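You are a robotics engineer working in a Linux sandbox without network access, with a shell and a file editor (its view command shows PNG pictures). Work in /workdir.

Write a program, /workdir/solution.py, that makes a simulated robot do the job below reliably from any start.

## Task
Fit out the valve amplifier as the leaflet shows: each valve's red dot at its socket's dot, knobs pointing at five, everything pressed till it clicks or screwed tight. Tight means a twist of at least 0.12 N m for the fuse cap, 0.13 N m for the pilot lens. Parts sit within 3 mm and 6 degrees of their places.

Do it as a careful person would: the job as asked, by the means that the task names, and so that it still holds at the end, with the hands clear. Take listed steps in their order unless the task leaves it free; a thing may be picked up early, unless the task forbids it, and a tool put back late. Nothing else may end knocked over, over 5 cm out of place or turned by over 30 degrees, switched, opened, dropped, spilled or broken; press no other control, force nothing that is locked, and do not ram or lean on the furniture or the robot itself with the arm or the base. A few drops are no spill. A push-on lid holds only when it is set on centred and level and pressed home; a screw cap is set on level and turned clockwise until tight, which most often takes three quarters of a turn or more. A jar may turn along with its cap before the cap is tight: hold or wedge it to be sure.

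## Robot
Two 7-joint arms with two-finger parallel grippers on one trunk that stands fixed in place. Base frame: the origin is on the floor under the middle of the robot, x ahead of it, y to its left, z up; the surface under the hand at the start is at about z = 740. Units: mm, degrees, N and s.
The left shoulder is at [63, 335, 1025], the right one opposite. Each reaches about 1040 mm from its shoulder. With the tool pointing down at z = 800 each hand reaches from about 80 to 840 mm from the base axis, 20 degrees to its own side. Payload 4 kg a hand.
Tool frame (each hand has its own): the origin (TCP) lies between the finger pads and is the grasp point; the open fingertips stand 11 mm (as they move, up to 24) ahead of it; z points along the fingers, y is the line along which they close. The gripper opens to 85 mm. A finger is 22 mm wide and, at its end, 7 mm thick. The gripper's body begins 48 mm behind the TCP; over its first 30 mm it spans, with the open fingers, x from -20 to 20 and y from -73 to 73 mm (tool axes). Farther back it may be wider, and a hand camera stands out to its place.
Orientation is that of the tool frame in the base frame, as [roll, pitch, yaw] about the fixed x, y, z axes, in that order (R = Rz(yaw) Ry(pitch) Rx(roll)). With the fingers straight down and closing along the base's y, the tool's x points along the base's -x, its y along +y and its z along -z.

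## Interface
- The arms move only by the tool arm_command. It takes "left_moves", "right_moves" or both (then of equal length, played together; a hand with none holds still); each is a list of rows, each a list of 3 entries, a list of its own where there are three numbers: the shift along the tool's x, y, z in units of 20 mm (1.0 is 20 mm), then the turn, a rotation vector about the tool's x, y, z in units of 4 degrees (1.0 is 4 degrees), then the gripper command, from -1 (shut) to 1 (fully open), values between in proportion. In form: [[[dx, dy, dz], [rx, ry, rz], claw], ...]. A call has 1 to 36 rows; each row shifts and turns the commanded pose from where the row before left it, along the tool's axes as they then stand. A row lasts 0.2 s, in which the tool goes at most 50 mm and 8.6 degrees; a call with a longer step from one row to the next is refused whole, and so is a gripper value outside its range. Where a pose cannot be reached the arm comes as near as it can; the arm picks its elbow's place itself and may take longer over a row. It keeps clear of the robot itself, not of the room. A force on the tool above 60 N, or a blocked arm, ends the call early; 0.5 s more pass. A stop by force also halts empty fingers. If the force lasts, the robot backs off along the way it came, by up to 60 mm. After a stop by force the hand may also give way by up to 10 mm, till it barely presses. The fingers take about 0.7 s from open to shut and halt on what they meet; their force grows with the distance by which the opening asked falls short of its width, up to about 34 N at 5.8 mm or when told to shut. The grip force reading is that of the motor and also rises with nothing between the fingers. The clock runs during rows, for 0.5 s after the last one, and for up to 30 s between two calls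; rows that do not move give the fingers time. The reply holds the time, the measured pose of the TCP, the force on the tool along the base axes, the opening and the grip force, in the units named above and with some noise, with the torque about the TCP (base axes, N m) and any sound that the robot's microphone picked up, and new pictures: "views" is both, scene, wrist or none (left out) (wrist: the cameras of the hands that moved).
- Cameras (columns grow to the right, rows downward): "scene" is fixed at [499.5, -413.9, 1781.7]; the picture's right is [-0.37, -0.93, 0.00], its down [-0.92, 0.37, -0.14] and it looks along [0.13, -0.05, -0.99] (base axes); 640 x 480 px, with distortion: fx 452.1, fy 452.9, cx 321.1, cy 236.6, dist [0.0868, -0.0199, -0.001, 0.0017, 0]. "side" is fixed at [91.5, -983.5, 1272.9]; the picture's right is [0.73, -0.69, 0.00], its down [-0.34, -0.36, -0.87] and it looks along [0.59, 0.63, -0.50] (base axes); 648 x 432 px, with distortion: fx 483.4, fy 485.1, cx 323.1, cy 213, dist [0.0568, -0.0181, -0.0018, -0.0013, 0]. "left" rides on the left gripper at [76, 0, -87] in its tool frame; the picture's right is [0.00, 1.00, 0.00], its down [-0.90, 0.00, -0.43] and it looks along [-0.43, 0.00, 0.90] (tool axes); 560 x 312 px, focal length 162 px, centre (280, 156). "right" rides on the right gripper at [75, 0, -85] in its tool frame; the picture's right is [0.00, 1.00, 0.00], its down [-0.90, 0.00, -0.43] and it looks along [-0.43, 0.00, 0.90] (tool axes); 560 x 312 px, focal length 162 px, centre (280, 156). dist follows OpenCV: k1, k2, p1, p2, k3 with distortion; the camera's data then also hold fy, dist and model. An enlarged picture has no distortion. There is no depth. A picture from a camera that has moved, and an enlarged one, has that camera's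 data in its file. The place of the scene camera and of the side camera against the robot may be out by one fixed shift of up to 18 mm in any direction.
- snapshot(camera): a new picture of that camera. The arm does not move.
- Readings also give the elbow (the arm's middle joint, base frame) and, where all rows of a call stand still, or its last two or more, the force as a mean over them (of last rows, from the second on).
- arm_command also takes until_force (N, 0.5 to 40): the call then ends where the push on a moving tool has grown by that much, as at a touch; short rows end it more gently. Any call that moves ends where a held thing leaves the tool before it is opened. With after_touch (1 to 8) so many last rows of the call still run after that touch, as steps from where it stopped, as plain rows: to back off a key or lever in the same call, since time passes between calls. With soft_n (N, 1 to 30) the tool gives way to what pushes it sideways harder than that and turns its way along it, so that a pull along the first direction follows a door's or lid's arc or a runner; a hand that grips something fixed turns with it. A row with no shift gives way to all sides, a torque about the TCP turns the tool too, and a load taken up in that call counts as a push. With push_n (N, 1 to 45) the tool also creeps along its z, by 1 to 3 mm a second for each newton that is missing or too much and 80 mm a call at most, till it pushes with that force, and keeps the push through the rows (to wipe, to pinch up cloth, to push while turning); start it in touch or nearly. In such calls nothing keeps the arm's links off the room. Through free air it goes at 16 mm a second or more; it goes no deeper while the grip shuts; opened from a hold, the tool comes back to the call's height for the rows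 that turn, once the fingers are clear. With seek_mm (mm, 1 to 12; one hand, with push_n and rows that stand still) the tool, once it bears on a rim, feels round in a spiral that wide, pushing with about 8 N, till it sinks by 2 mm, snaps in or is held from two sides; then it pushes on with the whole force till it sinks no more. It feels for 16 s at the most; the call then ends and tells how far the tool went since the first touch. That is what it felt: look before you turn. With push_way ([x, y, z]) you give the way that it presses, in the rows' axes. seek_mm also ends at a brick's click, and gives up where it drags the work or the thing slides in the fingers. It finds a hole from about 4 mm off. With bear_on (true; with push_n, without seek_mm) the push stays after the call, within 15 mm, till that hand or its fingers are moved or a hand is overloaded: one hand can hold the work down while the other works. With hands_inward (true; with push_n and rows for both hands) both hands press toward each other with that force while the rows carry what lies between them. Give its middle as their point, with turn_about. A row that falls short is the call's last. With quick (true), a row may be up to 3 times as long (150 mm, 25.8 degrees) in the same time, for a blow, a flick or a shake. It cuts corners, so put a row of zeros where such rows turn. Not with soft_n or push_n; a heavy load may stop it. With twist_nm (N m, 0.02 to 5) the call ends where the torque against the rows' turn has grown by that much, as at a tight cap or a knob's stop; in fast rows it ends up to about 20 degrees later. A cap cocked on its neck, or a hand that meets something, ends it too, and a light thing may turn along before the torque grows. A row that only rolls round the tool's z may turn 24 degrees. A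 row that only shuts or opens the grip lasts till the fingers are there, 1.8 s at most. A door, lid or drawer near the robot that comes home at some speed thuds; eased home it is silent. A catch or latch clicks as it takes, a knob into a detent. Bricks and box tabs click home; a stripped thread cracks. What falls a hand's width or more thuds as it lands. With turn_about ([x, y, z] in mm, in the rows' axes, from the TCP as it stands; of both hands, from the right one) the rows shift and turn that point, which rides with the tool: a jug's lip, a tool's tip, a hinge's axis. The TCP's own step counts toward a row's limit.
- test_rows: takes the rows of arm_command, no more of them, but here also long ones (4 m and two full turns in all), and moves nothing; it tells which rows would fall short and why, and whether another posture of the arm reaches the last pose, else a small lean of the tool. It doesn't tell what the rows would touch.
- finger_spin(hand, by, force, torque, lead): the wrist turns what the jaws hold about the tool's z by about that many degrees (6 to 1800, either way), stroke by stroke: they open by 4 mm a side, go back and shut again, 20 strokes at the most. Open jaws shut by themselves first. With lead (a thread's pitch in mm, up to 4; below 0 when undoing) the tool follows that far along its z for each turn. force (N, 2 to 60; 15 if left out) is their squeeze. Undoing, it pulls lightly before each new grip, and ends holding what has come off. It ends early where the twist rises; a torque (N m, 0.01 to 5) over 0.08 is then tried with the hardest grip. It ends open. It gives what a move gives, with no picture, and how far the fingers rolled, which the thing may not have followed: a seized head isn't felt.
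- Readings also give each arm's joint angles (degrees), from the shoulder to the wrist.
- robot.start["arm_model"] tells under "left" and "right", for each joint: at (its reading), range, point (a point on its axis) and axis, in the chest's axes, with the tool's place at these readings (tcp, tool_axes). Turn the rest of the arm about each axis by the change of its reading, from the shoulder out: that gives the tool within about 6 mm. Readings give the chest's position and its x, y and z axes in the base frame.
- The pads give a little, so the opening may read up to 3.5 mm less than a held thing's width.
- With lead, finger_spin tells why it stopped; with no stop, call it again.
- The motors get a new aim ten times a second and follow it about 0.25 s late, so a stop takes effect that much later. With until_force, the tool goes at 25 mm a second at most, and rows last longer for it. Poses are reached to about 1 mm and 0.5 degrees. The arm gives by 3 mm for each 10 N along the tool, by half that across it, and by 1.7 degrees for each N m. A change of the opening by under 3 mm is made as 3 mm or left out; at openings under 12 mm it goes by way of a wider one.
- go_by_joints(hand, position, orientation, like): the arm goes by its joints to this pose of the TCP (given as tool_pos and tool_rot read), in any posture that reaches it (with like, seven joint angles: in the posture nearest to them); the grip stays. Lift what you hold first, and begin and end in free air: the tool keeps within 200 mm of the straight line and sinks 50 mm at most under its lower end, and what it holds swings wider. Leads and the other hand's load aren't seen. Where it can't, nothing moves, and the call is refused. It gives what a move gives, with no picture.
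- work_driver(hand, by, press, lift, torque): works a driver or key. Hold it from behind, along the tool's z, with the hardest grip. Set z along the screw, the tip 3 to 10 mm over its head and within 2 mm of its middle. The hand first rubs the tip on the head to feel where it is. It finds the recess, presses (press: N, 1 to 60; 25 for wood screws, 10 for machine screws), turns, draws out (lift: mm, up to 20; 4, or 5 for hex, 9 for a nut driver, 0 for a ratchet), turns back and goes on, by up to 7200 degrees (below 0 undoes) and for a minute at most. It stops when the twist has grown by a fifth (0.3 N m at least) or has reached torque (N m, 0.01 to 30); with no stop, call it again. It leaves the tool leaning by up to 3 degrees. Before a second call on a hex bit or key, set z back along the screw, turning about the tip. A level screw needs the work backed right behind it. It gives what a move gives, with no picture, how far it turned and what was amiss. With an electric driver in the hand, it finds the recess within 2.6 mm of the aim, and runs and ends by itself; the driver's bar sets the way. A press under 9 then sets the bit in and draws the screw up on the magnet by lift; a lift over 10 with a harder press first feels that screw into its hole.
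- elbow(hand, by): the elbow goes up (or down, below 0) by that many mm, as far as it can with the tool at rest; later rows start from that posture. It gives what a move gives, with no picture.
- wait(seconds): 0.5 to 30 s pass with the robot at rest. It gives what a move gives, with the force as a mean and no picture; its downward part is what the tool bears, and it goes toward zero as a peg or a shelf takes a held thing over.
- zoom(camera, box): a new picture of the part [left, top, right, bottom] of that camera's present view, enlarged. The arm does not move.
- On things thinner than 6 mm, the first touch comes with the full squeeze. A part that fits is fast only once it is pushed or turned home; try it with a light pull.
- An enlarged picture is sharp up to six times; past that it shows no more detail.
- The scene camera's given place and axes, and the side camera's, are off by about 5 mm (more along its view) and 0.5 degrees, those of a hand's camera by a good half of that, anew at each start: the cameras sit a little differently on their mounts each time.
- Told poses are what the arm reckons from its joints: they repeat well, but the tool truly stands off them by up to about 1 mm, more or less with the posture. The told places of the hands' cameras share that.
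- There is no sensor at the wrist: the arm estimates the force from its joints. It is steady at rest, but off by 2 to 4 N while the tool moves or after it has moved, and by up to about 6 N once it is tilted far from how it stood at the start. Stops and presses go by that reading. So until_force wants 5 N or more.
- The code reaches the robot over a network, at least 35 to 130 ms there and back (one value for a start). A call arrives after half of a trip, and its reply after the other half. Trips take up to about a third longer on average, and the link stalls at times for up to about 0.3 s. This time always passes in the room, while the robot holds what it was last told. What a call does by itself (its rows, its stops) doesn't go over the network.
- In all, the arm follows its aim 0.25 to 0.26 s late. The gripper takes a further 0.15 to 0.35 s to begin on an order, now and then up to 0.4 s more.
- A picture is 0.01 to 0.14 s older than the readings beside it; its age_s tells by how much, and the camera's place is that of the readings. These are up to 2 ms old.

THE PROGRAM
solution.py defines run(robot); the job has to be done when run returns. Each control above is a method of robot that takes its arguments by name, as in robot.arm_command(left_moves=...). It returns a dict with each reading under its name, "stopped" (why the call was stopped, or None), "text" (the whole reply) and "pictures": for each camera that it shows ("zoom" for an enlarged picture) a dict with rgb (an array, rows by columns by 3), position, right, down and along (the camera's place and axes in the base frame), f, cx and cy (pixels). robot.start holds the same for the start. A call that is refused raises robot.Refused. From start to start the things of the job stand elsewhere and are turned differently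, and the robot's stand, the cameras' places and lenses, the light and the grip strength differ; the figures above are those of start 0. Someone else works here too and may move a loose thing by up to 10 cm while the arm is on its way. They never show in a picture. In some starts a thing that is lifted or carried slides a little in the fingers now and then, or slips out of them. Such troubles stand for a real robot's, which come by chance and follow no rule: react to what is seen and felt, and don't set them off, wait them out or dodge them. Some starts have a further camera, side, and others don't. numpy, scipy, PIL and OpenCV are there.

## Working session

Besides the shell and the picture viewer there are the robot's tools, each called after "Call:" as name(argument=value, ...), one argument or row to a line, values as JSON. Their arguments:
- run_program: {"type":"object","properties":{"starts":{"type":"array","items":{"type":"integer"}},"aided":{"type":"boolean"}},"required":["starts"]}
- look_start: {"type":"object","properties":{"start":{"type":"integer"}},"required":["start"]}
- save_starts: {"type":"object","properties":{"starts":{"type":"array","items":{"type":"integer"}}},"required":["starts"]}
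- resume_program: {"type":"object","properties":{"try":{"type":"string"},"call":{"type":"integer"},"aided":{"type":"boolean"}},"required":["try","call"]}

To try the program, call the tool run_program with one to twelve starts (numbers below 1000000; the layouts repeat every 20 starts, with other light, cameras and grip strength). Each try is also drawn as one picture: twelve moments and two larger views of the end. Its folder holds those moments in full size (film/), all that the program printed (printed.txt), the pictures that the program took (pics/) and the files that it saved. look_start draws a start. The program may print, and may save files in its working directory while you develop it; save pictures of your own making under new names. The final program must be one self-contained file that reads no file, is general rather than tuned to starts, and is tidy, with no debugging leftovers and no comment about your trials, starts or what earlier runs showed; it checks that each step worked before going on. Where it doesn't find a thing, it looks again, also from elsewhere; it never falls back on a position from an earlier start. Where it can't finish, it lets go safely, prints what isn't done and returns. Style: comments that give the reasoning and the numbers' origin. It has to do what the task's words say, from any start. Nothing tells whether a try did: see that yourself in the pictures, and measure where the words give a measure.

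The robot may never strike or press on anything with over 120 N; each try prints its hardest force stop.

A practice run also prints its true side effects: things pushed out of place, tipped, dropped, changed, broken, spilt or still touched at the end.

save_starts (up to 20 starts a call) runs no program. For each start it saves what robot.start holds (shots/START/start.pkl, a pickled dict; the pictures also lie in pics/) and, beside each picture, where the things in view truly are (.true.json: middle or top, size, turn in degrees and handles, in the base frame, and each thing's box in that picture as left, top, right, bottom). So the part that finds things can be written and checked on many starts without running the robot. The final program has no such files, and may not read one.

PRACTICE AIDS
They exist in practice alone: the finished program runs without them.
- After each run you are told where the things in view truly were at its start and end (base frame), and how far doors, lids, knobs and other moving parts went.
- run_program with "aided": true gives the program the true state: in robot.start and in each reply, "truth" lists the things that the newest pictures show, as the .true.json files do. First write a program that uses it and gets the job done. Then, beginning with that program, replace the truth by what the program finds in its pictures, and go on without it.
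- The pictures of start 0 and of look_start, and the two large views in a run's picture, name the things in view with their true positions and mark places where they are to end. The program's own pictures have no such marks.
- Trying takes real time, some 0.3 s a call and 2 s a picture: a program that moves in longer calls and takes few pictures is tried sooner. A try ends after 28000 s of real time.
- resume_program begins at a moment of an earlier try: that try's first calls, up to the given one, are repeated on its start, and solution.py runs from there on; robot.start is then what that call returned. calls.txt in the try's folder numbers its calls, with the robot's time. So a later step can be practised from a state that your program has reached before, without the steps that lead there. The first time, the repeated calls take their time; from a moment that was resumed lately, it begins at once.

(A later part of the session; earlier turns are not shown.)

```bash
cd /workdir && cat src/45_relief.py src/50_arm.py src/55_holds.py
```

```text
@functools.lru_cache(64)
def heights_of(thing):
    """For each solid of the thing: the map's cells under it and the height of its top there."""
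    found = []
    for solid in thing.shape.solids:
        corners = thing.at(solid.corners)[:, :2] - MAP_CORNER
        low, high = np.clip([corners.min(0), corners.max(0) + 2], 0, MAP_SIZE).astype(int)
        cells = grid(np.arange(low[0], high[0]), np.arange(low[1], high[1]))
        enter, leave = solid.crossing(thing.local(np.insert(cells + MAP_CORNER, 2, 0, 1)), thing.axes[2:])
        found.append((tuple(cells[leave > enter].astype(int).T), leave[leave > enter]))
    return found


class Relief:
    """Heights above the bench in cells of 1 mm, grown sideways by each of MARGINS. What is above
    them is clear, and stays clear on the way straight up."""

    MARGINS = (1, 2, 3, 5, 10)

    def __init__(self, level_z, things=(), clutter=None):
        self.level = float(level_z)
        heights = np.zeros(MAP_SIZE, np.uint8)
        if clutter is not None:
            heights[:] = 25 * np.kron(clutter, np.ones((2, 2), np.uint8))  # the guitar's knobs and their block
            heights[:, -150:] = 100  # the guitar
        for thing in things:
            for cells, top in heights_of(thing):
                heights[cells] = np.maximum(heights[cells], np.clip(np.ceil(top - level_z), 0, 255))
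        self.grown = {m: cv2.dilate(heights, cv2.getStructuringElement(cv2.MORPH_ELLIPSE, (2 * m + 1,) * 2)) for m in self.MARGINS}

    def under(self, points, margin):
        cells = np.clip(np.rint(points[..., :2] - MAP_CORNER.astype(np.float32)).astype(np.int32), 0, MAP_SIZE - 1)
        return self.level + self.grown[margin][cells[..., 0], cells[..., 1]]

    def gaps(self, points, positions, axes, margin):
        """For each tool pose, how far the tool's points are above the grown relief."""
        gaps = []
        for i in range(0, len(positions), 100):
            placed = np.float32(points) @ np.float32(axes[i:i + 100].transpose(0, 2, 1)) + np.float32(positions[i:i + 100, None])
            gaps += list((placed[..., 2] - self.under(placed, margin)).min(1))
        return np.array(gaps)

    def room(self, points, positions, axes):
        """For each tool pose, the widest margin (up to 5) that it keeps; 0 if it would touch."""
        room, clear = np.zeros(len(positions)), np.arange(len(positions))
        for margin in self.MARGINS[:-1]:
            clear = clear[self.gaps(points, positions[clear], axes[clear], margin) > 1 + 0.2 * margin]
            room[clear] = margin
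        return room
# ---------------------------------------------------------------- the arm


def fingertip(width):
    """How far the fingertips stand ahead of the TCP: they swing on links 57 mm long."""
    return np.sqrt(57.15 ** 2 - (width / 2 - 5.5) ** 2) - 32.5


@functools.lru_cache(None)
def fingers(width):
    tip, solids = fingertip(width), []
    for side in (-1, 1):
        for half, thickness, back in ((11, 8, (0, 18)), (11, 11, (18, 28)), (12, 14, (28, 38)), (19.5, 14, (38, 62)),
                                      (13.5, 23, (40, 45)), (13.5, 31, (45, 62))):
            solids.append(block((-half, half), (side * width / 2, side * (width / 2 + thickness)),
                                (tip - back[1], tip - back[0]), step=3 if half < 13 else 6))
    return Shape("fingers", *solids)


# The gripper's body, the wrist and the camera, in the tool's frame.
BODY = Shape("hand", block((-20, 20), (-66, 66), (-95, -48)), drum(-360, -78, 47), block((40, 100), (-26, 26), (-115, -72)))


def hand_points(*widths):
    return np.concatenate([BODY.hull[::3]] + [fingers(round(w)).hull for w in widths])


class Arm:
    """The right arm. Rows are steps from the pose last asked for, so that pose is kept in `aim`."""

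    def __init__(self, robot):
        self.robot, self.camera, self.clicked = robot, Camera(), False
        self.read(robot.start)
        self.aim, self.opening = (self.position, self.axes), self.width
        self.first = Picture(robot.start["pictures"]["right"], self.camera)
        self.eye, self.eye_axes = (self.first.eye - self.position) @ self.axes, self.axes.T @ self.first.axes
        model, chest = robot.start["arm_model"]["right"], np.array(robot.start["chest position"])
        base, shoulder, _, elbow, _, wrist, _ = np.array(model["point"])
        shoulder = vec(*base[:2], shoulder[2])
        self.shoulder = chest + shoulder @ np.array(robot.start["chest axes"])
        self.links = np.linalg.norm([elbow - shoulder, wrist - elbow, model["tcp"] - wrist], axis=1)

    def read(self, reply):
        self.position = np.array(reply["right_tool_pos"], float)
        self.axes = Rotation.from_euler("xyz", reply["right_tool_rot"], degrees=True).as_matrix()
        self.width, self.force = reply["right_width"], np.array(reply["right_force"])
        self.stopped = reply["stopped"] or ""
        self.clicked |= "heard: snap" in reply["text"]
        return reply

    def wrist_joints(self, positions, axes):
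        """Reach to spare, and about the last three joints' angles with the elbow up."""
        upper, fore, hand = self.links
        fingers_way = axes[..., 2]
        line = positions - hand * fingers_way - self.shoulder
        distance = np.linalg.norm(line, axis=-1, keepdims=True)
        side = unit(np.cross(UP, line))
        bend = np.arccos(np.clip((distance ** 2 + fore ** 2 - upper ** 2) / (2 * distance * fore), -1, 1))
        forearm = unit(line) * np.cos(bend) + np.cross(side, unit(line)) * np.sin(bend)
        hinge = unit(np.cross(forearm, fingers_way))

        def angle(a, b, about):
            return np.degrees(np.arctan2(np.sum(np.cross(a, b) * about, -1), np.sum(a * b, -1)))

        spare = np.minimum(upper + fore - distance[..., 0], distance[..., 0] - 270)
        return spare, angle(side, hinge, -forearm), angle(forearm, fingers_way, hinge), angle(hinge, -axes[..., 1], -fingers_way)

    def reaches(self, positions, axes, slack=1.0):
        """The limits are 175, 117 and 175 degrees; the arm picks its elbow itself, hence the margins."""
        spare, q5, q6, q7 = self.wrist_joints(positions, axes)
        return (spare > 5 * slack) & (np.abs(q5) < 125 - 15 * slack) & (q6 > 18 + 8 * slack) & (q6 < 116 - 4 * slack) & (np.abs(q7) < 170 - 15 * slack)

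    def send(self, rows, **options):
        claw = float(np.clip(self.opening / 42.5 - 1, -1, 1))
        self.read(self.robot.arm_command(right_moves=[[*row, claw] for row in rows], views="none", **options))
        if self.stopped or "push_n" in options:
            self.aim = self.position, self.axes

    def rest(self, rows=1, **options):
        self.send([[[0, 0, 0], [0, 0, 0]]] * rows, **options)

    def follow(self, poses, step=40.0, **options):
        """Goes through the poses in straight lines. Returns False if a stop ended that early."""
        rows, (position, axes) = [], self.aim
        for goal, goal_axes in poses:
            turning = Rotation.from_matrix(axes.T @ goal_axes).as_rotvec()
            n = int(max(np.linalg.norm(goal - position) / step, np.degrees(np.linalg.norm(turning)) / 8.4)) + 1
            for _ in range(n):
                rows.append([(axes.T @ (goal - position) / n / 20).tolist(), (np.degrees(turning) / n / 4).tolist()])
                axes = axes @ Rotation.from_rotvec(turning / n).as_matrix()
            position = goal
        rows += [[[0, 0, 0], [0, 0, 0]]] * 2  # the arm is still creeping half a second after its last step
        for first in range(0, len(rows), 36):
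            self.send(rows[first:first + 36], **options)
            if self.stopped:
                return False
        # The joints stick by up to 0.7 mm either way, so a reading corrects the aim only in part.
        error = Rotation.from_matrix(self.axes @ axes.T).as_rotvec()
        share = 0.3 if np.linalg.norm(self.position - position) < 4 and np.linalg.norm(error) < 0.04 else 1.0
        self.aim = position + share * (self.position - position), Rotation.from_rotvec(share * error).as_matrix() @ axes
        return True

    def go(self, position, axes=None, step=40.0, **options):
        """A short straight move that has to arrive."""
        if not self.follow([(position, self.aim[1] if axes is None else axes)], step, **options):
            raise Trouble(self.stopped)

    def by_joints(self, position, axes):
        """Goes to the pose in a fresh posture, when rows have led a joint to its limit."""
        line, (_, q5, q6, q7) = position - self.shoulder, self.wrist_joints(position, axes)
        self.read(self.robot.go_by_joints(
            hand="right", position=position.tolist(), orientation=Rotation.from_matrix(axes).as_euler("xyz", degrees=True).tolist(),
            like=[float(q) for q in (azimuth_of(line), 45, 0, 70, q5, q6, q7)]))
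        self.aim = self.position, self.axes

    def feel(self, position, force=6.0):
        """Creeps toward the position; tells whether it touched something on the way."""
        return not self.follow([(position, self.aim[1])], 2.0, until_force=force)

    def press(self, force, rows=10, **options):
        """Pushes straight down, giving way sideways so that the part finds its own line."""
        self.rest(rows, push_n=force, push_way=(self.axes.T @ -UP).tolist(), **options)

    def grip(self, opening):
        self.opening = opening
        self.rest()

    def picture(self, point=None, across=170.0):
        """An enlarged picture that is `across` mm high at the point."""
        seen = ((point - self.position) @ self.axes - self.eye) @ self.eye_axes
        scale, whole = self.first.f / max(seen[2], 1), vec(*self.first.rgb.shape[1::-1])
        half = whole / 2 * np.clip(across * scale / whole[1], 1 / 6, 1)
        middle = np.clip(self.first.centre + scale * seen[:2], half, whole - half)
        reply = self.robot.zoom(camera="right", box=[*(middle - half).tolist(), *(middle + half).tolist()])
        return Picture(reply["pictures"]["zoom"], self.camera, Thing(fingers(round(self.width)), self.position, self.axes))
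# ---------------------------------------------------------------- ways to hold a part

# width: between the pads. depths: of the fingertips below the top, the best first. home: the
# foot's height over the plate when fitted. entry: how much higher it may first touch something.
# loose: how much higher it rests in its hole before it is pushed. push: the force that takes it
# home. ending: how one knows that it is there.
Handling = collections.namedtuple("Handling", "width depths home entry loose push ending")
HANDLING = {
    RECTIFIER: Handling(29, (34, 28, 22), 1.8, 12, 9, 30, "click"),
    POWER: Handling(31, (34, 28, 22), 1.8, 12, 9, 30, "click"),
    PREAMP: Handling(21, (28, 22, 17), 1.5, 14, 6, 22, "click"),
    CAN: Handling(29, (26, 20), 4.5, 54, 1.5, 22, "click"),
    KNOB: Handling(12, (9, 7), 4, 12, 2, 18, "click"),
    BULB: Handling(10.5, (11, 9), 0, 10, 0, 10, "depth"),
    FUSE: Handling(6.3, (8, 6), -11.5, 21, 0, 8, "depth"),
    CAP: Handling(19.5, (11,), 3.2, 19, 4, 6, "tight"),
    LENS: Handling(19, (18, 15), 3, 23, 6, 6, "tight"),
    RAIL: Handling(8, (14,), -19.5, 21, 0, 28, "depth"),
}
GAPS = (3.5, 6, 10)  # between each open finger and the part

# The tool's pose in the part's frame, the width between the pads, and the opening on the way there.
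Hold = collections.namedtuple("Hold", "position axes width opening")


def way_in(axes):
    """The steepest direction, upward, that leaves the part midway between the fingers."""
    return unit(UP - axes[..., 1] * axes[..., 2:, 1])


def rate_poses(positions, axes, width, arm, relief):
    """For each tool pose: what it costs to grip or let go there (infinite where the hand can't be),
    and the best opening."""
    costs, openings = np.full(positions.shape[:-1], np.inf), np.zeros(positions.shape[:-1])
    trial = arm.reaches(positions, axes) & arm.reaches(positions + 60 * UP, axes, 0.5) & (axes[..., 2, 2] < 0)
    trial[trial] = relief.room(hand_points(width), positions[trial], axes[trial]) > 0
    for gap in GAPS:
        points, room = hand_points(width, width + 2 * gap), np.zeros(trial.shape)
        room[trial] = relief.room(points, positions[trial], axes[trial])
        tilted = (room > 0) & (np.abs(axes[..., 2, 1]) > 0.1)
        room[tilted] = np.minimum(room[tilted], relief.room(points, positions[tilted] + 25 * way_in(axes[tilted]), axes[tilted]))
        # Things are placed to about a millimetre, so the first few millimetres of room count most.
        cost = 10 / np.maximum(room, 1e-9) + 8 / gap
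        better = (room > 0) & (cost < costs)
        costs[better], openings[better] = cost[better], width + 2 * gap
        trial &= room > 0
    return costs + np.abs(arm.wrist_joints(positions, axes)[3]) / 150, openings


class Holds:
    """A table of holds. The fingers' middle line runs through `points`, and the tips reach `past` them."""

    def __init__(self, width, axes, points, past, costs):
        self.width, self.axes, self.costs = width, axes, costs
        self.positions = points - axes[..., 2] * (fingertip(width) - past)[..., None]

    def rate(self, part, arm, relief):
        return rate_poses(part.at(self.positions), part.axes @ self.axes, self.width, arm, relief)

    def best(self, costs, openings):
        """The least cost, with the holds' own added, and its hold."""
        costs = costs + self.costs
        i = np.unravel_index(costs.argmin(), costs.shape)
        return costs[i], Hold(self.positions[i], self.axes[i], self.width, openings[i])


@functools.lru_cache(None)
def top_holds(shape):
    """Holds of a standing part, a row for each heading. The closing line stays level, or the pads
    would tilt the part. A valve feels eight-sided, with a corner at its dot, and turns in the
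    fingers unless it is held by two flats. A part that is screwed has to be on the tool's axis."""
    how = HANDLING[shape]
    headings = np.arange(22.5, 360, 45) if shape.dot else np.arange(0, 360, 15) if shape.turned else vec(0, 180)
    pitch, depth = grid((0, 8, -8, 12, -12, 16, -16, 20, -20, 26, -26, 34, -34, 44, -44), how.depths).T
    past = np.minimum(10, 0.4 * depth)
    return Holds(how.width, attitude(headings[:, None], pitch), np.outer(shape.length - depth + past, UP), past, np.abs(pitch) / 12 + (max(how.depths) - depth) / 10)


def can_stand(hold):
    """Whether the hand, in this hold, stays above the bench when the part is stood up."""
    return hold.position[2] + (hand_points(hold.width, hold.width + 20) @ hold.axes[2]).min() > 3 and abs(hold.axes[2, 1]) < 0.1


@functools.lru_cache(None)
def side_holds(shape):
    """Holds across a lying part, whose x axis points down. Those that let it be stood up at once
    lean toward its top; with the others it has to be laid down again, which costs more."""
    width = HANDLING[shape].width
    roll, flip, pitch, share, past = grid((0, 15, -15, 30, -30), (0, 180), (45, 54, 62, 70, 80, 90, 105, 120),
                                          (0.3, 0.42, 0.55, 0.68, 0.8), (8, 5, 2.5, 0.5)).T
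    axes = attitude(roll + flip, np.where(flip, -pitch, pitch))
    beyond = np.where(pitch < 90, 1 - share, -share) * shape.length * np.cos(np.radians(pitch)) + shape.radius + past - fingertip(width)
    fits = (beyond < 44) & (np.minimum(share, 1 - share) * shape.length > min(11, 0.4 * shape.length))  # clear of the palm, well on the pads
    costs = np.abs(pitch - 65) / 20 + 6 * np.abs(share - 0.55) + np.exp(1 - past / 2.5) + np.abs(roll) / 15
    holds = Holds(width, axes[fits], np.outer(share[fits] * shape.length, UP), past[fits], costs[fits])
    holds.costs += [0 if can_stand(Hold(*pose, width, 0)) else 6 for pose in zip(holds.positions, holds.axes)]
    return holds


@functools.lru_cache(None)
def end_holds(shape):
    """Holds of a lying part by its two ends, for one that has no room beside it. The pads, 22 mm
    wide, may be off its middle."""
    flip, lean, off, past = grid((1, -1), (0, 10, -10, 20, -20, 32, -32, 45, -45), (0, 3, -3, 6, -6), (6, 3)).T
    closing = np.outer(flip, UP)
    axes = np.stack([np.cross(closing, level(lean)), closing, level(lean)], -1)
    points = level(lean + 90) * off[:, None] + UP * shape.length / 2
    return Holds(shape.length, axes, points, past, 7 + np.abs(lean) / 20 + np.abs(off) / 3 + 3 / past)


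@functools.lru_cache(None)
def rail_holds():
    """Holds of a rail by the middle of its bar, a row for each lean along it. The stand is so far off
    that the hand may have to lean across the bar as well; the first column doesn't."""
    flip, pitch = grid((0, 180), (10, 18, 26, 34)).T
    roll = np.array(sorted(range(-30, 31, 2), key=abs))
    axes = attitude(flip[:, None], pitch[:, None], roll)
    return Holds(8, axes, UP * 136 + 0 * axes[..., 2], np.full(axes.shape[:2], 10.0), pitch[:, None] / 20 + np.abs(roll) / 4)


def holds_for(part):
    if part.standing:
        return [top_holds(part.shape)]
    return [side_holds(part.shape)] + ([end_holds(part.shape)] if part.shape.length < 65 else [])
```

```bash
cd /workdir && cat src/60_looking.py
```

```text
# ---------------------------------------------------------------- getting about and looking


def red_dots(picture):
    """The middles of the small round red patches, in pixels."""
    r, g = np.float32(picture.rgb.transpose(2, 0, 1)[:2])
    count, labels, boxes, _ = cv2.connectedComponentsWithStats(np.uint8((r - g > 0.3 * (r + g + 10)) & (r > 90)))
    found = []
    for i in range(1, count):
        x, y, w, h, area = boxes[i]
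        if area >= max(12, 0.6 * w * h) and min(x, y) > 3 and x + w < r.shape[1] - 3 and y + h < r.shape[0] - 3:
            near = np.s_[y - 3:y + h + 3, x - 3:x + w + 3]
            redness, inside = (r - g)[near], labels[near] == i
            weight = ramp(redness, np.median(redness[~inside]), np.percentile(redness[inside], 70))
            found.append(vec(*ndimage.center_of_mass(weight * ndimage.binary_dilation(inside, iterations=2))[::-1]) + (x - 3, y - 3))
    return np.array(found).reshape(-1, 2)


def chassis_in(pictures, level_z):
    """The chassis, from the pattern of the six red dots at its sockets; None if no picture has it."""
    best, least = None, 6 * 4.0
    for picture in pictures:
        dots = picture.on_level(red_dots(picture), level_z + PLATE)
        for first, third in itertools.permutations(dots, 2):
            guess = upright(CHASSIS, 0 * UP, azimuth_of(first - third) - 90)
            guess.foot = (first + third) / 2 - guess.at(SOCKET_DOTS[1])
            misfit = np.linalg.norm(guess.at(SOCKET_DOTS)[:, None] - dots, axis=-1).min(1).sum()
            if misfit < least and abs(guess.yaw) < 90:  # the pattern is the same from behind
                best, least = guess, misfit
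    return best


def calibrate(chassis, pictures, camera):
    """Finds the chassis' place and the camera's error together, from the dots seen from all round."""
    seen = []
    for picture in pictures:
        pixels = red_dots(picture)
        off = np.linalg.norm(picture.on_level(pixels, chassis.foot[2])[:, None] - chassis.at(SOCKET_DOTS), axis=-1)
        if (off.min(1) < 16).any():
            seen.append((picture, pixels[off.min(1) < 16], off.argmin(1)[off.min(1) < 16]))

    def misses(x):
        dots = upright(CHASSIS, x[6:9], x[9]).at(SOCKET_DOTS)
        for picture in pictures:
            picture.correct(x[:6])
        return np.concatenate([(p.on_level(pixels, x[8]) - dots[which])[:, :2].ravel() for p, pixels, which in seen])

    result = least_squares(misses, np.r_[camera.error, chassis.foot, chassis.yaw], loss="soft_l1", f_scale=0.3)
    if len(seen) < 4 or np.median(np.abs(misses(result.x))) > 1:
        raise Trouble("the sockets' dots don't agree between the pictures")
    camera.error, chassis = result.x[:6], upright(CHASSIS, result.x[6:9], result.x[9])
    # The plate is the colour reference: a warm grey, with 5 % more red and 14 % less blue than green.
    plate = chassis.at(np.insert(grid(np.arange(-90, 20, 6), np.arange(-170, 170, 6)), 2, 0, 1))
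    colours = [p.rgb[tuple(np.int32(p.pixels(plate[p.shows(plate)])).T[::-1])] for p, _, _ in seen]
    camera.neutral = (np.median(np.concatenate(colours), 0) + 3) * np.exp([-0.05, 0, 0.145])
    return chassis


class Scout:
    """Moves the hand about above the bench and keeps the knowledge of the bench up to date."""

    def __init__(self, robot):
        self.robot, self.arm = robot, Arm(robot)
        self.bench, self.held, self.reliefs = None, None, {}

    def relief(self, *but):
        if not self.bench:
            return Relief(740)  # the level that the robot is told
        key = (*self.bench.things(*but), self.bench.clutter.tobytes())
        if key not in self.reliefs:
            self.reliefs = {**dict(list(self.reliefs.items())[-3:]), key: Relief(self.bench.level, key[:-1], self.bench.clutter)}
        return self.reliefs[key]

    def route(self, start, end, points, relief):
        """Poses that lead from above one pose to above the other, 22 mm clear of everything. The
        hand may turn either way round, and tilt early or late, to keep within its joints."""
        begin, finish = angles_of(start[1]), angles_of(end[1])
        short = wrap(finish[0] - begin[0])
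        for swing, power in itertools.product((short, short - np.sign(short) * 360), (1, 3, 1 / 3)):
            change = vec(swing, *(finish - begin)[1:])
            t = np.linspace(0, 1, int(max(np.linalg.norm(end[0] - start[0]) / 30, np.abs(change).sum() / 7)) + 2)
            axes = np.array([attitude(*begin + change * [s, s ** power, s ** power]) for s in t])
            positions = start[0] + t[:, None] * (end[0] - start[0])
            low = positions[:, 2] + (points @ axes[:, 2].T).min(0) - relief.level - 25  # above a stray lying part
            z = positions[:, 2] + np.maximum(0, 22 - np.minimum(relief.gaps(points, positions, axes, 10), low))
            z = ndimage.maximum_filter1d(z, 3)
            positions[:, 2] = np.minimum(np.maximum.accumulate(z), np.maximum.accumulate(z[::-1])[::-1])
            last_joint = self.arm.wrist_joints(positions, axes)[3]
            if self.arm.reaches(positions, axes, 0)[1:].all() and np.abs(np.diff(last_joint)).max() < 90:
                return list(zip(positions, axes))
        return None

    def outline(self):
        """Points on the hand and on what it holds, in the tool's frame."""
        if self.held:
            return np.r_[hand_points(self.arm.width), self.held.at(self.held.shape.hull[::3])]
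        return hand_points(self.arm.width, self.arm.opening)

    def rise(self):
        position, axes = self.arm.aim
        gap = self.relief().gaps(self.outline(), position[None], axes[None], 5)[0]
        if gap < 10:
            self.arm.go(position + UP * (12 - gap), step=20)

    def travel(self, position, axes):
        """Straight up, across, and straight down to the pose."""
        arm, relief, points = self.arm, self.relief(), self.outline()
        poses = self.route(arm.aim, (position, axes), points, relief)
        if not poses:
            middle = (arm.shoulder + vec(450, -150, -50), attitude(-20, 10))  # the middle of the arm's ranges
            legs = self.route(arm.aim, middle, points, relief), self.route(middle, (position, axes), points, relief)
            if not all(legs):
                raise Trouble("the arm has no way there")
            poses = legs[0] + legs[1]
        for way in (poses, poses[-1:]):
            if not arm.follow(way, 45):
                raise Trouble(arm.stopped)
            if np.linalg.norm(arm.position - poses[-1][0]) < 4 and Rotation.from_matrix(arm.axes @ axes.T).magnitude() < 0.04:
                break
        else:
            arm.by_joints(*poses[-1])
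        if np.linalg.norm(arm.aim[0] - position) > 1:
            arm.go(position, axes, 25)

    def look(self, point, across, *offsets, heading=0, pitch=15):
        """A picture of the point, with the camera at about the first of these offsets from it that
        can be had. Farther off and nearer to the robot will do where the arm must."""
        arm = self.arm
        inward = -level(azimuth_of(point - arm.shoulder))
        choices = grid(range(len(offsets)), (1, 1.2, 1.5), (0, 40, 90, 160), range(-180, 180, 30), (-10, 5, 15, 25, 35, 45))
        eyes = point + np.array(offsets)[choices[:, 0].astype(int)] * choices[:, 1:2] + inward * choices[:, 2:3]
        known = {tuple(a): attitude(*a) for a in np.unique(choices[:, 3:], axis=0)}
        axes = np.array([known[tuple(a)] for a in choices[:, 3:]])
        positions = eyes - axes @ arm.eye
        seen = np.einsum("ni,nij->nj", unit(point - eyes), axes) @ arm.eye_axes
        # The fingers begin 12 degrees below the picture's middle.
        good = arm.reaches(positions, axes) & (seen[:, 1] < 0.03) & (seen[:, 2] > 0.85)
        cost = choices[:, :3] @ [1, 3, 0.03] + np.abs(wrap(choices[:, 3] - heading)) / (150 - 120 * bool(heading)) + np.abs(choices[:, 4] - pitch) / (40 - 30 * (pitch != 15))
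        for i in sorted(np.flatnonzero(good), key=lambda i: cost[i]):
            if self.relief().gaps(self.outline(), positions[i:i + 1], axes[i:i + 1], 10)[0] > 22:
                self.travel(positions[i], axes[i])
                return arm.picture(point, across)
        raise Trouble("the camera can't get there")

    def sweep(self, shift=0.0):
        """Twelve pictures from 350 mm up that cover the right arm's part of the bench."""
        self.arm.opening = 85
        z = self.bench.level if self.bench else 740
        return [self.look(vec(x + shift, y + shift, z), 300, 360 * UP)
                for x, ys in ((430, 1), (600, -1), (770, 1)) for y in (-830, -600, -370, -140)[::ys]]

    def find_chassis(self):
        for shift in (0, -50, 40):
            pictures = self.sweep(shift)
            chassis = chassis_in(pictures, 740)
            if chassis:
                break
        else:
            raise Trouble("the chassis is not to be seen")
        self.bench, middle = Bench(chassis), chassis.at(SOCKET_DOTS.mean(0))
        # Turning the hand shows the camera's sideways error, tilting it the error in depth.
        close = [self.look(middle, 150, vec(*offset), heading=heading, pitch=pitch) for heading, pitch, offset in (
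            (60, 15, (0, 20, 240)), (-90, 15, (0, -20, 240)), (0, 15, (0, 0, 175)), (0, 45, (-100, 0, 200)),
            (30, 45, (-80, -50, 200)), (0, -10, (55, 0, 200)), (180, 15, (-30, 0, 220)))]
        self.bench = Bench(calibrate(chassis, pictures + close, self.arm.camera))
        return pictures

    def close_look(self, thing, azimuths=()):
        """A close picture from straight above, or at a slant from the first azimuth with a clear view."""
        points = thing.at(UP * np.linspace(0.2, 1, 5)[:, None] * thing.shape.length)
        offsets = [level(a) * 140 + UP * (150 + thing.shape.length * thing.standing / 2) for a in azimuths]
        offsets.sort(key=lambda o: sum(t.hides(points, thing.middle + o).sum() for t in self.bench.things(thing)))
        above = UP * (190 + thing.shape.length * thing.standing / 2)
        return self.look(thing.middle, max(2.4 * thing.shape.size, 80), *offsets or [above])

    def examine(self, part):
        """What close pictures make of a part: None if it isn't there."""
        self.arm.opening = 85
        views, others, way = [self.close_look(part)], self.bench.things(part), azimuth_of(part.axes[:, 2])
        if part.shape.dot and part.standing:
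            way = (with_dot(self.bench.recognise(part, views), views, others) or part).yaw
            views.append(self.close_look(part, way + vec(0, 20, -20, 180, 40, -40, 150, -150)))
        elif part.shape.dot:
            views.append(self.close_look(part, way + vec(90, -90, 45, -45, 135, -135)))
        found = self.bench.recognise(part, views)
        score = found.score
        if score < LEAST_SCORE:
            return None
        if part.shape is CAN and not part.standing:
            lid = max((self.close_look(found, [way + end]) for end in (0, 180)), key=lambda view: lid_likeness(found, view))
            found = found.moved(0, turn(UP, 180 * (found.local(lid.eye)[2] < CAN.length / 2)))
        if found.shape.dot and found.standing:
            rough, fine = with_dot(found, views, others), with_dot(centred(found, views[1]), views[1:], others)
            if not rough:
                return None
            head_on = fine and abs(unit((views[1].eye - found.middle)[:2]) @ rough.axes[:2, 0]) > 0.75
            found = upright(found.shape, found.foot, (fine if head_on else rough).yaw)
        found.score, found.views = score, views
        return found

    def take_stock(self, pictures, widely=False):
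        """Finds what is missing in the pictures and checks each find from close by. A wrong find
        may have stood in the way of a right one, so the search is then made anew."""
        bench = self.bench
        for _ in range(8):
            bench.loose = [t for t in bench.loose if t.views or t.shape not in KIT]
            bench.search(pictures, widely)
            for part in [t for t in bench.parts(*KIT) if not t.views]:
                found = self.examine(part)
                bench.replace(part, found)
                if not found:
                    bench.mistaken.append(part)
                elif found.shape is not part.shape:
                    rivals = [t for t in bench.parts(found.shape) if t.views]
                    if len(rivals) + sum(t.shape is found.shape for t in bench.fitted) > KIT[found.shape]:
                        bench.mistaken.append(part)
                        bench.replace(min(rivals, key=lambda t: t.score))
                if not found or found.shape is not part.shape:
                    break
            else:
                break
        bench.loose, bench.mistaken = [t for t in bench.loose if t.views or t.shape not in KIT], []
        bench.map_clutter(pictures)

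    def look_again(self, *lost):
        """Brings the knowledge of the bench up to date after something has moved."""
        bench = self.bench
        for shift, widely in ((0, False), (-60, True)):
            pictures = self.sweep(shift) + [self.look(thing.middle, 260, 260 * UP) for thing in lost]
            for thing in [*lost, *bench.gone(pictures)]:
                bench.replace(thing)
            self.take_stock(pictures, widely)
            if not any(bench.missing(shape) > 0 for shape in [*HOLDERS, *KIT]):
                return
```

```bash
cd /workdir && cat src/70_moving.py
```

```text
# ---------------------------------------------------------------- moving parts about


SLIDE = 28  # a carried part may slide down between the pads by about this much before it is lost


def in_hand(shape, hold):
    """The part in the tool's frame."""
    return Thing(shape, -hold.position @ hold.axes, hold.axes.T)


def distance(one, other):
    """How far two readings of a part are apart at its ends, or at a knob's pointer."""
    ends = np.array([[0, 0, 0], UP * one.shape.length, [one.shape.radius * (not one.shape.turned), 0, 0]])
    return np.linalg.norm(one.at(ends) - other.at(ends), axis=1).max()


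def tool_for(held, feet, axes):
    """The tool poses that bring the held part to these feet and axes."""
    tool_axes = axes @ held.axes.T
    return feet - tool_axes @ held.foot, tool_axes


class Mover(Scout):
    def approach(self, part, position, axes, opening):
        """Brings the hand to just above the part. Someone may have moved the part meanwhile, so it
        is looked for from there; that view is a poor one, so a doubt is settled from farther up."""
        self.arm.opening = opening
        self.travel(position, axes)
        view = self.arm.picture(part.middle, 3 * part.shape.size + 30)
        now = fit(part, [view], self.bench.things(part, self.bench.ledge), step=1, finest=0.5)
        if part not in self.bench.loose or now.score > LEAST_SCORE and distance(now, part) < 3:
            return
        now = self.examine(part)
        if not now or distance(now, part) > 2:
            raise Trouble(f"the {part.shape.name} is no longer where it was", part)
        self.arm.opening = opening
        self.travel(position, axes)

    def grasp(self, part, hold):
        arm, axes = self.arm, part.axes @ hold.axes
        position, way = part.at(hold.position), way_in(axes)
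        tips = position[2] + (fingers(round(hold.opening)).hull @ axes[2]).min()
        above = way * (part.at(part.shape.hull)[:, 2].max() + 8 - tips) / way[2]
        self.approach(part, position + above, axes, hold.opening)
        if not arm.follow([(position, axes)], 5, until_force=8):
            arm.go(position + above, axes)
            raise Trouble(f"the fingers met something on their way to the {part.shape.name}", part)
        # The pads will centre the part along the closing line; across it, the hand's own error stays.
        held = in_hand(part.shape, hold).moved((position - arm.position) @ axes * [1, 0, 1])
        arm.grip(0)
        if not -3.5 < arm.width - hold.width < 2.5:
            arm.grip(hold.opening)
            raise Trouble(f"the fingers shut to {arm.width:.0f} mm on the {part.shape.name}", part)
        self.held, self.hold = held, hold
        self.bench.replace(part)

    def carried(self):
        """The held part in the base frame."""
        return Thing(self.held.shape, self.arm.position + self.arm.axes @ self.held.foot, self.arm.axes @ self.held.axes)

    def let_go(self, opening):
        self.arm.grip(opening)
        self.arm.aim, self.held = (self.arm.position, self.arm.axes), None
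        self.rise()

    def put_down(self, attitudes, costs):
        """Sets the held part down on a free spot near the robot, in one of these attitudes."""
        arm, bench, shape, relief = self.arm, self.bench, self.held.shape, self.relief()
        spots = np.insert(grid(np.arange(-290, 20, 25), np.arange(-480, 230, 25)) + (-130, 0), 2, -PLATE, 1)
        spots = bench.chassis.at(spots)
        reach = shape.radius + 28 if attitudes[0, 2, 2] > 0.7 else shape.size + 25
        disc = np.concatenate([level(np.arange(0, 360, 15)) * r for r in np.arange(0, reach, 10)])
        spots = spots[relief.under(spots[:, None] + disc, 10).max(1) < bench.level + 1]
        # The arm is at its most nimble about 450 mm from the shoulder.
        spots = spots[np.argsort(np.linalg.norm(spots[:, :2] - arm.shoulder[:2] - (390, -230), axis=1))]
        feet = -attitudes[:, :, 2] * shape.length / 2
        feet[:, 2] = -(shape.hull @ attitudes[:, 2].T).min(0)
        best = np.inf, None, None, None
        for spot in spots[::3][:25]:
            found, openings = rate_poses(*tool_for(self.held, spot + feet, attitudes), self.hold.width, arm, relief)
            i = np.argmin(found + costs)
            best = min(best, (found[i] + costs[i], Thing(shape, spot + feet[i], attitudes[i]), openings[i], spot), key=lambda b: b[0])
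            if best[0] < 4.5:
                break
        _, part, opening, _ = best
        if not np.isfinite(best[0]):
            raise Trouble(f"there is no room to put the {shape.name} down")
        position, axes = tool_for(self.held, part.foot, part.axes)
        self.travel(position + SLIDE * UP, axes)
        if not arm.feel(position - SLIDE * UP, 5) or arm.width < self.hold.width - 5:
            raise Trouble(f"the {shape.name} did not come down on the bench", part)
        bench.loose.append(part)
        self.let_go(opening)
        found = self.examine(part)
        if not found:
            raise Trouble(f"the {shape.name} did not stay where it was put", part)
        bench.replace(part, found)

    def restage(self, part, hold):
        """Moves a part to where it is easier to take: stood up and facing as it has to in the end
        if the hold allows that, else lying across the arm's line."""
        self.grasp(part, hold)
        yaws = np.arange(0, 360, 15.0)
        if part.standing or can_stand(hold):
            facing = part.standing and (part.shape.dot or not part.shape.turned)
            self.put_down(np.array([turn(UP, a) for a in yaws]), np.abs(wrap(yaws - 180 * bool(part.shape.dot))) / 40 * bool(facing))
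        else:
            ways = azimuth_of(part.axes[:, 2]) + yaws
            self.put_down(np.array([turn(UP, a) @ part.axes for a in yaws]), np.abs(np.abs(wrap(ways + 30)) - 105) / 30)

    def easiest_hold(self, part, relief):
        return min((holds.best(*holds.rate(part, self.arm, relief)) for holds in holds_for(part)), key=lambda b: b[0])

    def strokes(self, part):
        """Ways to shift a part with the shut fingertips: (cost, the part's shift, start, axes, travel).
        A lying part is pushed by an end, or rolled under the fingertips, by half of their travel."""
        arm, points, tips = self.arm, hand_points(0), fingers(0).solids[0].corners * [[1, 1, 1]]
        tips = np.r_[tips, tips * [1, -1, 1]]
        hull, along = part.at(part.shape.hull), azimuth_of(part.axes[:, 2])
        whole, without = self.relief(), self.relief(part)
        firm = self.relief(*[t for t in self.bench.parts(*KIT) if t is part or not t.standing])
        core = part.at(part.shape.hull[::5] * [0.7, 0.7, 0.9] + [0, 0, 0.05 * part.shape.length])
        if part.standing:
            moves = [(way, length, False) for way in range(0, 360, 45) for length in (20, 40)]
        else:
            moves = [(along + side, 16, True) for side in (90, -90)]
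            moves += [(along + end, length, False) for end in (0, 180) for length in (25, 50, 80, 115)]
        for way, length, rolled in moves:
            path = core + level(way) * np.arange(0, length + 5, 5)[:, None, None]
            if (firm.under(path, 1) > path[..., 2] + 1).any():
                continue
            crowded = (without.under(path, 1) > path[..., 2] + 1).any()
            heading, pitch, roll = grid(way + vec(0, 90, 180, 270), (0, 12, -12, 24, -24, 36, -36), (0, 12, -12, 24, -24)).T
            axes = attitude(heading, pitch, roll)
            corners = tips @ axes.transpose(0, 2, 1)
            starts = part.middle - axes[:, :, 2] * fingertip(0)
            costs = (np.abs(pitch) + np.abs(roll)) / 15 + length / 40 + 4 * crowded
            if rolled:
                # The fingertips' underside, or an edge of it, has to run level along the way.
                costs[np.abs(axes[:, :, 2] @ level(way)) > 0.05] = np.inf
                travel = 1.4 * np.abs(axes[:, :, :2].transpose(0, 2, 1) @ level(way)) @ [22, 15]
                starts -= level(way) * travel[:, None] / 4
                starts[:, 2] = part.middle[2] + HANDLING[part.shape].width / 2 - corners[..., 2].min(1)
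            else:
                travel = np.full(len(axes), length + 4.0)
                starts -= level(way) * (((corners + starts[:, None]) @ level(way)).max(1) - (hull @ level(way)).min() + 4)[:, None]
                starts[:, 2] = hull[:, 2].min() + 4 - corners[..., 2].min(1)
            for share in np.linspace(0, 1, length // 15 + 3):
                left = np.flatnonzero(np.isfinite(costs))
                positions = starts[left] + level(way) * share * travel[left, None]
                room = (without if share or rolled else whole).room(points, positions, axes[left]) * arm.reaches(positions, axes[left])
                costs[left] += 4 / np.maximum(room, 1e-9) / (length // 15 + 3) + np.where(room > 0, 0, np.inf)
            i = costs.argmin()
            if np.isfinite(costs[i]):
                yield costs[i], level(way) * (travel[i] / 2 if rolled else length), starts[i], axes[i], level(way) * travel[i], rolled

    def nudge(self, part, stroke):
        arm, (_, shift, start, axes, travel, rolled) = self.arm, stroke
        self.approach(part, start + UP * (10 + 2 * part.shape.radius * (not rolled)), axes, 0)
        touched = arm.feel(start - 5 * UP * rolled)
        if touched and rolled:
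            arm.follow([(arm.position + travel, axes)], 4, push_n=5, push_way=(axes.T @ -UP).tolist())
        elif not touched and not rolled:
            arm.follow([(start + travel, axes)], 5, until_force=12)
            arm.go(arm.position - 3 * unit(travel))
        arm.go(arm.position + 30 * UP)
        moved = part.moved(shift)
        self.bench.replace(part, moved)
        self.rise()
        self.look_again(moved)
```

```bash
cd /workdir && cat src/80_fitting.py src/90_run.py exp/dev.py exp/job.py
```

```text
# ---------------------------------------------------------------- the job

# The leaflet's steps 2 to 8. The middle valves come last: the fingers need least room there.
STEPS = [(RECTIFIER, OCTAL_SOCKETS[0]), (POWER, OCTAL_SOCKETS[2]), (POWER, OCTAL_SOCKETS[1]),
         *[(PREAMP, p) for p in NOVAL_SOCKETS], *[(CAN, p) for p in NOVAL_SOCKETS],
         (BULB, PILOT_HOLDER), (FUSE, FUSE_HOLDER), (LENS, PILOT_HOLDER), (CAP, FUSE_HOLDER), *[(KNOB, p) for p in SHAFTS],
         *[(RAIL, p) for p in RAIL_PLACES]]


class Fitter(Mover):
    def home_of(self, shape, place):
        """The sockets' dots are toward the front; a knob's five is toward the rear."""
        chassis = self.bench.chassis
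        return upright(shape, chassis.at(vec(*place, HANDLING[shape].home)), chassis.yaw + 180 * bool(shape.dot))

    def plan(self, home):
        """The next move toward fitting a part: a function and its arguments."""
        if home.shape is RAIL:
            return self.plan_rail(home)
        shape, holds, moves = home.shape, top_holds(home.shape), []
        seat_costs = holds.rate(home, self.arm, self.relief())[0]
        if HANDLING[shape].ending == "tight":
            seat_costs[holds.axes[..., 2, 2] > -0.999] = np.inf
        if shape.turned and not shape.dot:
            seat_costs = seat_costs.min(0)
        for part in self.bench.parts(shape):
            if part.standing:
                costs, openings = holds.rate(part, self.arm, self.relief(part))
                cost, hold = holds.best(costs + seat_costs, openings)
                moves.append((cost, self.install, part, hold, home))
                cost, hold = holds.best(costs, openings)
            else:
                cost, hold = self.easiest_hold(part, self.relief(part))
            moves.append((cost + 12, self.restage, part, hold))
        if not moves:
            raise Trouble(f"no {shape.name} is to be seen")
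        cost, *move = min(moves, key=lambda m: m[0])
        return move if cost < 30 else self.make_room(shape, (cost - 12, *move))

    def plan_rail(self, home):
        """The stand slides a little when a rail is drawn, so the rails are looked at afresh."""
        holds, moves = rail_holds(), []
        seat_costs = np.minimum(*[holds.rate(home.moved(0, turn(UP, a)), self.arm, self.relief())[0][:, :1] for a in (0, 180)])
        for old in self.bench.parts(RAIL):
            rail = self.examine(old)
            if not rail:
                raise Trouble("a guard rail is no longer where it was", old)
            self.bench.replace(old, rail)
            costs, openings = holds.rate(rail, self.arm, self.relief(rail))
            moves.append((*holds.best(costs + seat_costs, openings), rail))
        cost, hold, rail = min(moves, key=lambda m: m[0], default=(np.inf, None, None))
        if not np.isfinite(cost):
            raise Trouble("the fingers can't get at a guard rail")
        return self.install, rail, hold, home

    def draw_rail(self):
        """Out of the stand's 16 mm holes, the bar settles between the pads: the legs swing in line
        with the fingers, but for the last 2 degrees."""
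        self.arm.go(self.arm.aim[0] + 30 * UP, step=5)
        roll = angles_of(self.hold.axes)[2]
        swing = turn(self.hold.axes.T @ level(angles_of(self.hold.axes)[0]), roll - np.clip(roll, -2, 2))
        bar = self.held.at(UP * 136)
        self.held = Thing(RAIL, bar + swing @ (self.held.foot - bar), swing @ self.held.axes)

    def make_room(self, shape, fallback):
        """Shifts a part that has no good hold, or else takes a neighbour out of its way."""
        moves = [fallback]
        for part in self.bench.parts(shape):
            for stroke in sorted(self.strokes(part), key=lambda s: s[0]):
                cost = stroke[0] + min(self.easiest_hold(part.moved(stroke[1]), self.relief(part))[0], 60 - np.linalg.norm(stroke[1]) / 10)
                moves.append((cost, self.nudge, part, stroke))
                if cost < 16:
                    break
        if min(m[0] for m in moves) > 25:
            for part, other in itertools.product(self.bench.parts(shape), self.bench.parts(*KIT)):
                if other is not part and np.linalg.norm((other.middle - part.middle)[:2]) < 110:
                    cost, hold = self.easiest_hold(other, self.relief(other))
                    moves.append((cost + min(self.easiest_hold(part, self.relief(part, other))[0], 60), self.restage, other, hold))
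        cost, *move = min(moves, key=lambda m: m[0])
        if not np.isfinite(cost):
            raise Trouble(f"the fingers can't get at the {shape.name}")
        return move

    def install(self, part, hold, home):
        arm, how = self.arm, HANDLING[part.shape]
        self.grasp(part, hold)
        if part.shape is RAIL:
            self.draw_rail()
        same_every = 180 if part.shape is RAIL else 15 if part.shape.turned and not part.shape.dot else 360
        attitudes = np.array([turn(UP, a) @ home.axes for a in range(0, 360, same_every)])
        positions, axes = tool_for(self.held, home.foot, attitudes)
        costs, openings = rate_poses(positions, axes, hold.width, arm, self.relief())
        i = costs.argmin()
        self.travel(positions[i] + UP * (how.entry + SLIDE), axes[i])
        self.insert(positions[i], axes[i], how)
        self.bench.fitted.append(home)
        self.let_go(openings[i] or hold.opening)
        self.set_right(home)
        return True

    def insert(self, position, axes, how):
        """Takes the held part from above its place to its home. The holes leave about 0.6 mm of play,
        so a part often lands on the rim. It feels for its hole lightly: a firm push there would tilt it."""
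        arm, name = self.arm, self.held.shape.name
        arm.clicked = False
        if not arm.follow([(position + UP * (how.entry + 4), axes)], 5, until_force=8):
            raise Trouble(f"the {name} touches too early, so it has slid in the fingers")
        arm.feel(position - 3 * UP)
        if how.ending == "tight":
            return self.screw()
        for reach in (4, 8) if self.held.shape is RAIL else (2, 4):
            if arm.position[2] > position[2] + how.loose + 2 and not arm.clicked:
                arm.press(8, seek_mm=reach)
                self.ease_off(position, axes)
        if arm.position[2] > position[2] + how.loose + 5.5:
            raise Trouble(f"the {name} does not find its hole")
        for options in ({"soft_n": 2}, {"seek_mm": 2}, {}):
            if not arm.clicked:
                arm.press(how.push, **options)
                self.ease_off(position, axes)
            if arm.clicked or how.ending == "depth":
                return
        raise Trouble(f"the {name} does not click home")

    def ease_off(self, position, axes):
        """Takes the push off (the arm gives 3 mm for 10 N), and the sideways drift that came with it."""
        arm = self.arm
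        arm.go(vec(*position[:2], arm.position[2] + 0.3 * max(arm.force[2] - 4, 0)), axes, 3)

    def screw(self):
        arm = self.arm
        for _ in range(4):
            arm.read(self.robot.finger_spin(hand="right", by=720, force=15, torque=0.2, lead=1))
            arm.aim = arm.position, arm.axes
            if "rose to the torque" in arm.stopped:
                return
        raise Trouble("the thread did not come tight")

    def inspect(self, home):
        """The fitted part as close pictures show it, or None. Its foot can only be in its place, so a
        shift of its top is a lean."""
        self.arm.opening = 85
        shape, others = home.shape, [self.bench.chassis] + [t for t in self.bench.fitted if not covers(home, t.foot[None])[0]]
        found = fit(home, [self.close_look(home)], others)
        if found.score < LEAST_SCORE - 0.15 or np.linalg.norm(found.foot - home.foot) > 8:
            return None
        lean = (found.foot - home.foot) / shape.length * (shape.length > 50)
        found = Thing(shape, found.foot - lean * shape.length, Rotation.from_rotvec(np.cross(UP, lean)).as_matrix() @ found.axes)
        if shape.dot:
            front = self.close_look(home, home.yaw + vec(0, 15, -15))
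            return with_dot(centred(found, front), [front], others)
        return found

    def set_right(self, home):
        """Turns and straightens a fitted part till it is within half of what the task allows."""
        for _ in range(4):
            found = self.inspect(home)
            if not found:
                self.bench.fitted.remove(home)
                raise Trouble(f"the {home.shape.name} is not in its place", home)
            if HANDLING[home.shape].ending != "click" or Rotation.from_matrix(found.axes @ home.axes.T).magnitude() < np.radians(3) \
                    and np.linalg.norm(found.middle - home.middle) < 1.5:
                return
            holds = top_holds(home.shape)
            costs, openings = holds.rate(found, self.arm, self.relief(home))
            cost, hold = holds.best(costs + holds.rate(home, self.arm, self.relief(home))[0], openings)
            if not np.isfinite(cost):
                return
            self.grasp(found, hold)
            self.arm.go(*tool_for(self.held, home.foot, home.axes), 1)
            self.let_go(hold.opening)

    def fit_part(self, home):
        for _ in range(12):
            try:
                move, *arguments = self.plan(home)
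                if move(*arguments):
                    return
            except Trouble as trouble:
                self.recover(trouble)
        raise Trouble(f"the {home.shape.name} could not be fitted")

    def recover(self, trouble):
        """Puts down what is still held; if that doesn't settle where everything is, looks again."""
        arm, lost = self.arm, list(trouble.lost)
        try:
            if self.held and arm.width > self.hold.width - 5:
                self.rise()
                yaws = np.arange(0, 360, 15.0)
                return self.put_down(np.array([turn(UP, a) for a in yaws]), np.abs(wrap(yaws - 180 * bool(self.held.shape.dot))) / 40)
        except Trouble as next_trouble:
            lost += next_trouble.lost
        if self.held:
            lost.append(self.carried())
            self.let_go(arm.width + 7)
        self.rise()
        self.look_again(*lost)

    def retire(self):
        """Puts down what is still held and lifts the hand clear."""
        try:
            if self.held:
                self.recover(Trouble("a part is still in the hand"))
            self.travel(self.arm.shoulder + vec(400, -150, 0), attitude(-20, 10))
        except Trouble as trouble:
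            print(f"The hand stays where it is: {trouble}.")
def park_left_arm(robot):
    """The left hand starts over the bench; it goes up and out to its own side."""
    start = robot.start
    axes = Rotation.from_euler("xyz", start["left_tool_rot"], degrees=True).as_matrix()
    step = axes.T @ (vec(380, 480, 1080) - start["left_tool_pos"]) / 16
    robot.arm_command(left_moves=[[(step / 20).tolist(), [0, 0, 0], 1]] * 16, views="none")


def run(robot):
    fitter, left = Fitter(robot), list(STEPS)
    try:
        park_left_arm(robot)
        fitter.take_stock(fitter.find_chassis())
        while left:
            fitter.fit_part(fitter.home_of(*left[0]))
            left.pop(0)
    except (Trouble, robot.Refused) as trouble:
        print(f"Stopped: {trouble}. Not fitted: {', '.join(shape.name for shape, _ in left)}.")
    fitter.retire()
import pickle,time,os,sys,traceback,io
np.set_printoptions(precision=1,suppress=True,linewidth=220)
T0=time.time()
def say(*a): print('%4d %3d'%(time.time()-T0,DEV.calls),*a,file=open('log.txt','a'))
SHAPES={v.name:v for v in list(globals().values()) if isinstance(v,Shape)}
class Pk(pickle.Pickler):
    def persistent_id(s,o):
        if isinstance(o,Shape) and SHAPES.get(o.name) is o: return o.name
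        if o is Hold: return '#Hold'
        if isinstance(o,Rb): return '#robot'
        if isinstance(o,Relief): return '#none'
    def reducer_override(s,o):
        if type(o).__module__==Thing.__module__ and not isinstance(o,(type,tuple)) and hasattr(o,'__dict__') and not callable(o):
            d=dict(o.__dict__)
            if isinstance(o,Picture): d['layers']=None; d.pop('tone',None)
            if 'reliefs' in d: d['reliefs']={}
            return (eval,('__import__("builtins").DEVNEW("%s")'%type(o).__name__,),d)
        return NotImplemented
class Un(pickle.Unpickler):
    def persistent_load(s,k): return DEV if k=='#robot' else Hold if k=='#Hold' else None if k=='#none' else SHAPES[k]
import builtins; builtins.DEVNEW=lambda n:object.__new__(globals()[n])
def save(o,name):
    with open(name,'wb') as f: Pk(f).dump(o)
def restore(name): return Un(open(name,'rb')).load()
class Rb:
    calls=0; truth=[]; pics=0; verbose=False
    def __init__(s,robot): s.robot=robot; s.start=robot.start
    def __getattr__(s,n):
        f=getattr(s.robot,n)
        if not callable(f) or isinstance(f,type): return f
        def g(**k):
            r=f(**k); s.calls+=1
            if r.get('truth'): s.truth=r['truth']
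            if 'right_tool_pos' in r:
                extra=[l for l in r['text'].split('\n') if not l.startswith(('left_','right_','clock','chest','right joints allow','left joints allow','truth'))]
                opts={a:b for a,b in k.items() if a not in('right_moves','left_moves','views','push_way','like')}
                if s.verbose or opts or r['stopped'] or 'heard' in r['text']:
                    say('     ',n[:6],opts,np.array(r['right_tool_pos']),'F',np.array(r['right_force']),'w',r['right_width'],[e[:110] for e in extra if e])
            return r
        return g
DEV=Rb.__new__(Rb)
def desc(t):
    if t is None: return None
    s='%s %s %s s%.2f'%(t.shape.name,t.middle,'yaw%.1f'%t.yaw if t.standing else 'L%.0f'%azimuth_of(t.axes[:,2]),t.score)
    T=[x for x in DEV.truth if np.linalg.norm(vec(*x['centre'])-t.middle)<25 and x['name'][-4:]==t.shape.name[-4:]]
    return s+''.join(' [T %s %s y%s t%s]'%('',(vec(*x['centre'])-t.middle),x['yaw'],x['tilt']) for x in T)
def show(x):
    if isinstance(x,Thing): return desc(x)
    if isinstance(x,Picture): return 'pic'
    if isinstance(x,Shape): return x.name
    if isinstance(x,(list,tuple)): return '('+', '.join(str(show(y)) for y in x[:8])+')'
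    if isinstance(x,np.ndarray) and x.shape==(3,3): return 'A%s'%angles_of(x)
    if isinstance(x,np.ndarray) and x.size>12: return 'arr'
    if isinstance(x,float): return '%.2f'%x
    return x
def trace(cls,*names):
    for n in names:
        def mk(f,n):
            def g(self,*a,**k):
                say('>',n,*map(show,a))
                try: r=f(self,*a,**k)
                except Trouble as e: say('!',n,e); raise
                if r is not None: say('<',n,show(r))
                return r
            return g
        if hasattr(cls,n): setattr(cls,n,mk(getattr(cls,n),n))
def park(robot):
    s=robot.start; R=Rotation.from_euler('xyz',s['left_tool_rot'],degrees=True).as_matrix()
    robot.arm_command(left_moves=[[list(map(float,R.T@(vec(380,480,1080)-s['left_tool_pos'])/16/20)),[0,0,0],1]]*16,views='none')
trace(Scout,'examine','look_again'); trace(Mover,'approach','grasp','put_down','nudge','restage'); trace(Fitter,'install','inspect','recover','make_room','fit_part')
_fp=Fitter.fit_part
def fit_part(s,h): _fp(s,h); save(s,'ck_%d.pkl'%DEV.calls)
Fitter.fit_part=fit_part
_ts=Scout.take_stock
def take_stock(s,*a):
    _ts(s,*a); say('STOCK missing',{k.name:s.bench.missing(k) for k in {**HOLDERS,**KIT} if s.bench.missing(k)}); save(s,'ck_%d.pkl'%DEV.calls)
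Scout.take_stock=take_stock
_run=run
def run(robot):
    DEV.__init__(robot); r=open('/workdir/dev/resume.txt').read().split(); DEV.verbose='v' in r
    try:
        if robot.start['clock']>0:
            J=restore('/workdir/runs/%s/ck_%s.pkl'%tuple(r[:2])); J=J[0] if isinstance(J,tuple) else J; DEV.calls=int(r[1]); J.__class__=Fitter; J.arm.clicked=False
            for s in STEPS[len(J.bench.fitted):]: J.fit_part(J.home_of(*s))
        else: _run(DEV)
    except Exception: say('CRASH',traceback.format_exc()[-900:]); print('CRASH')
```

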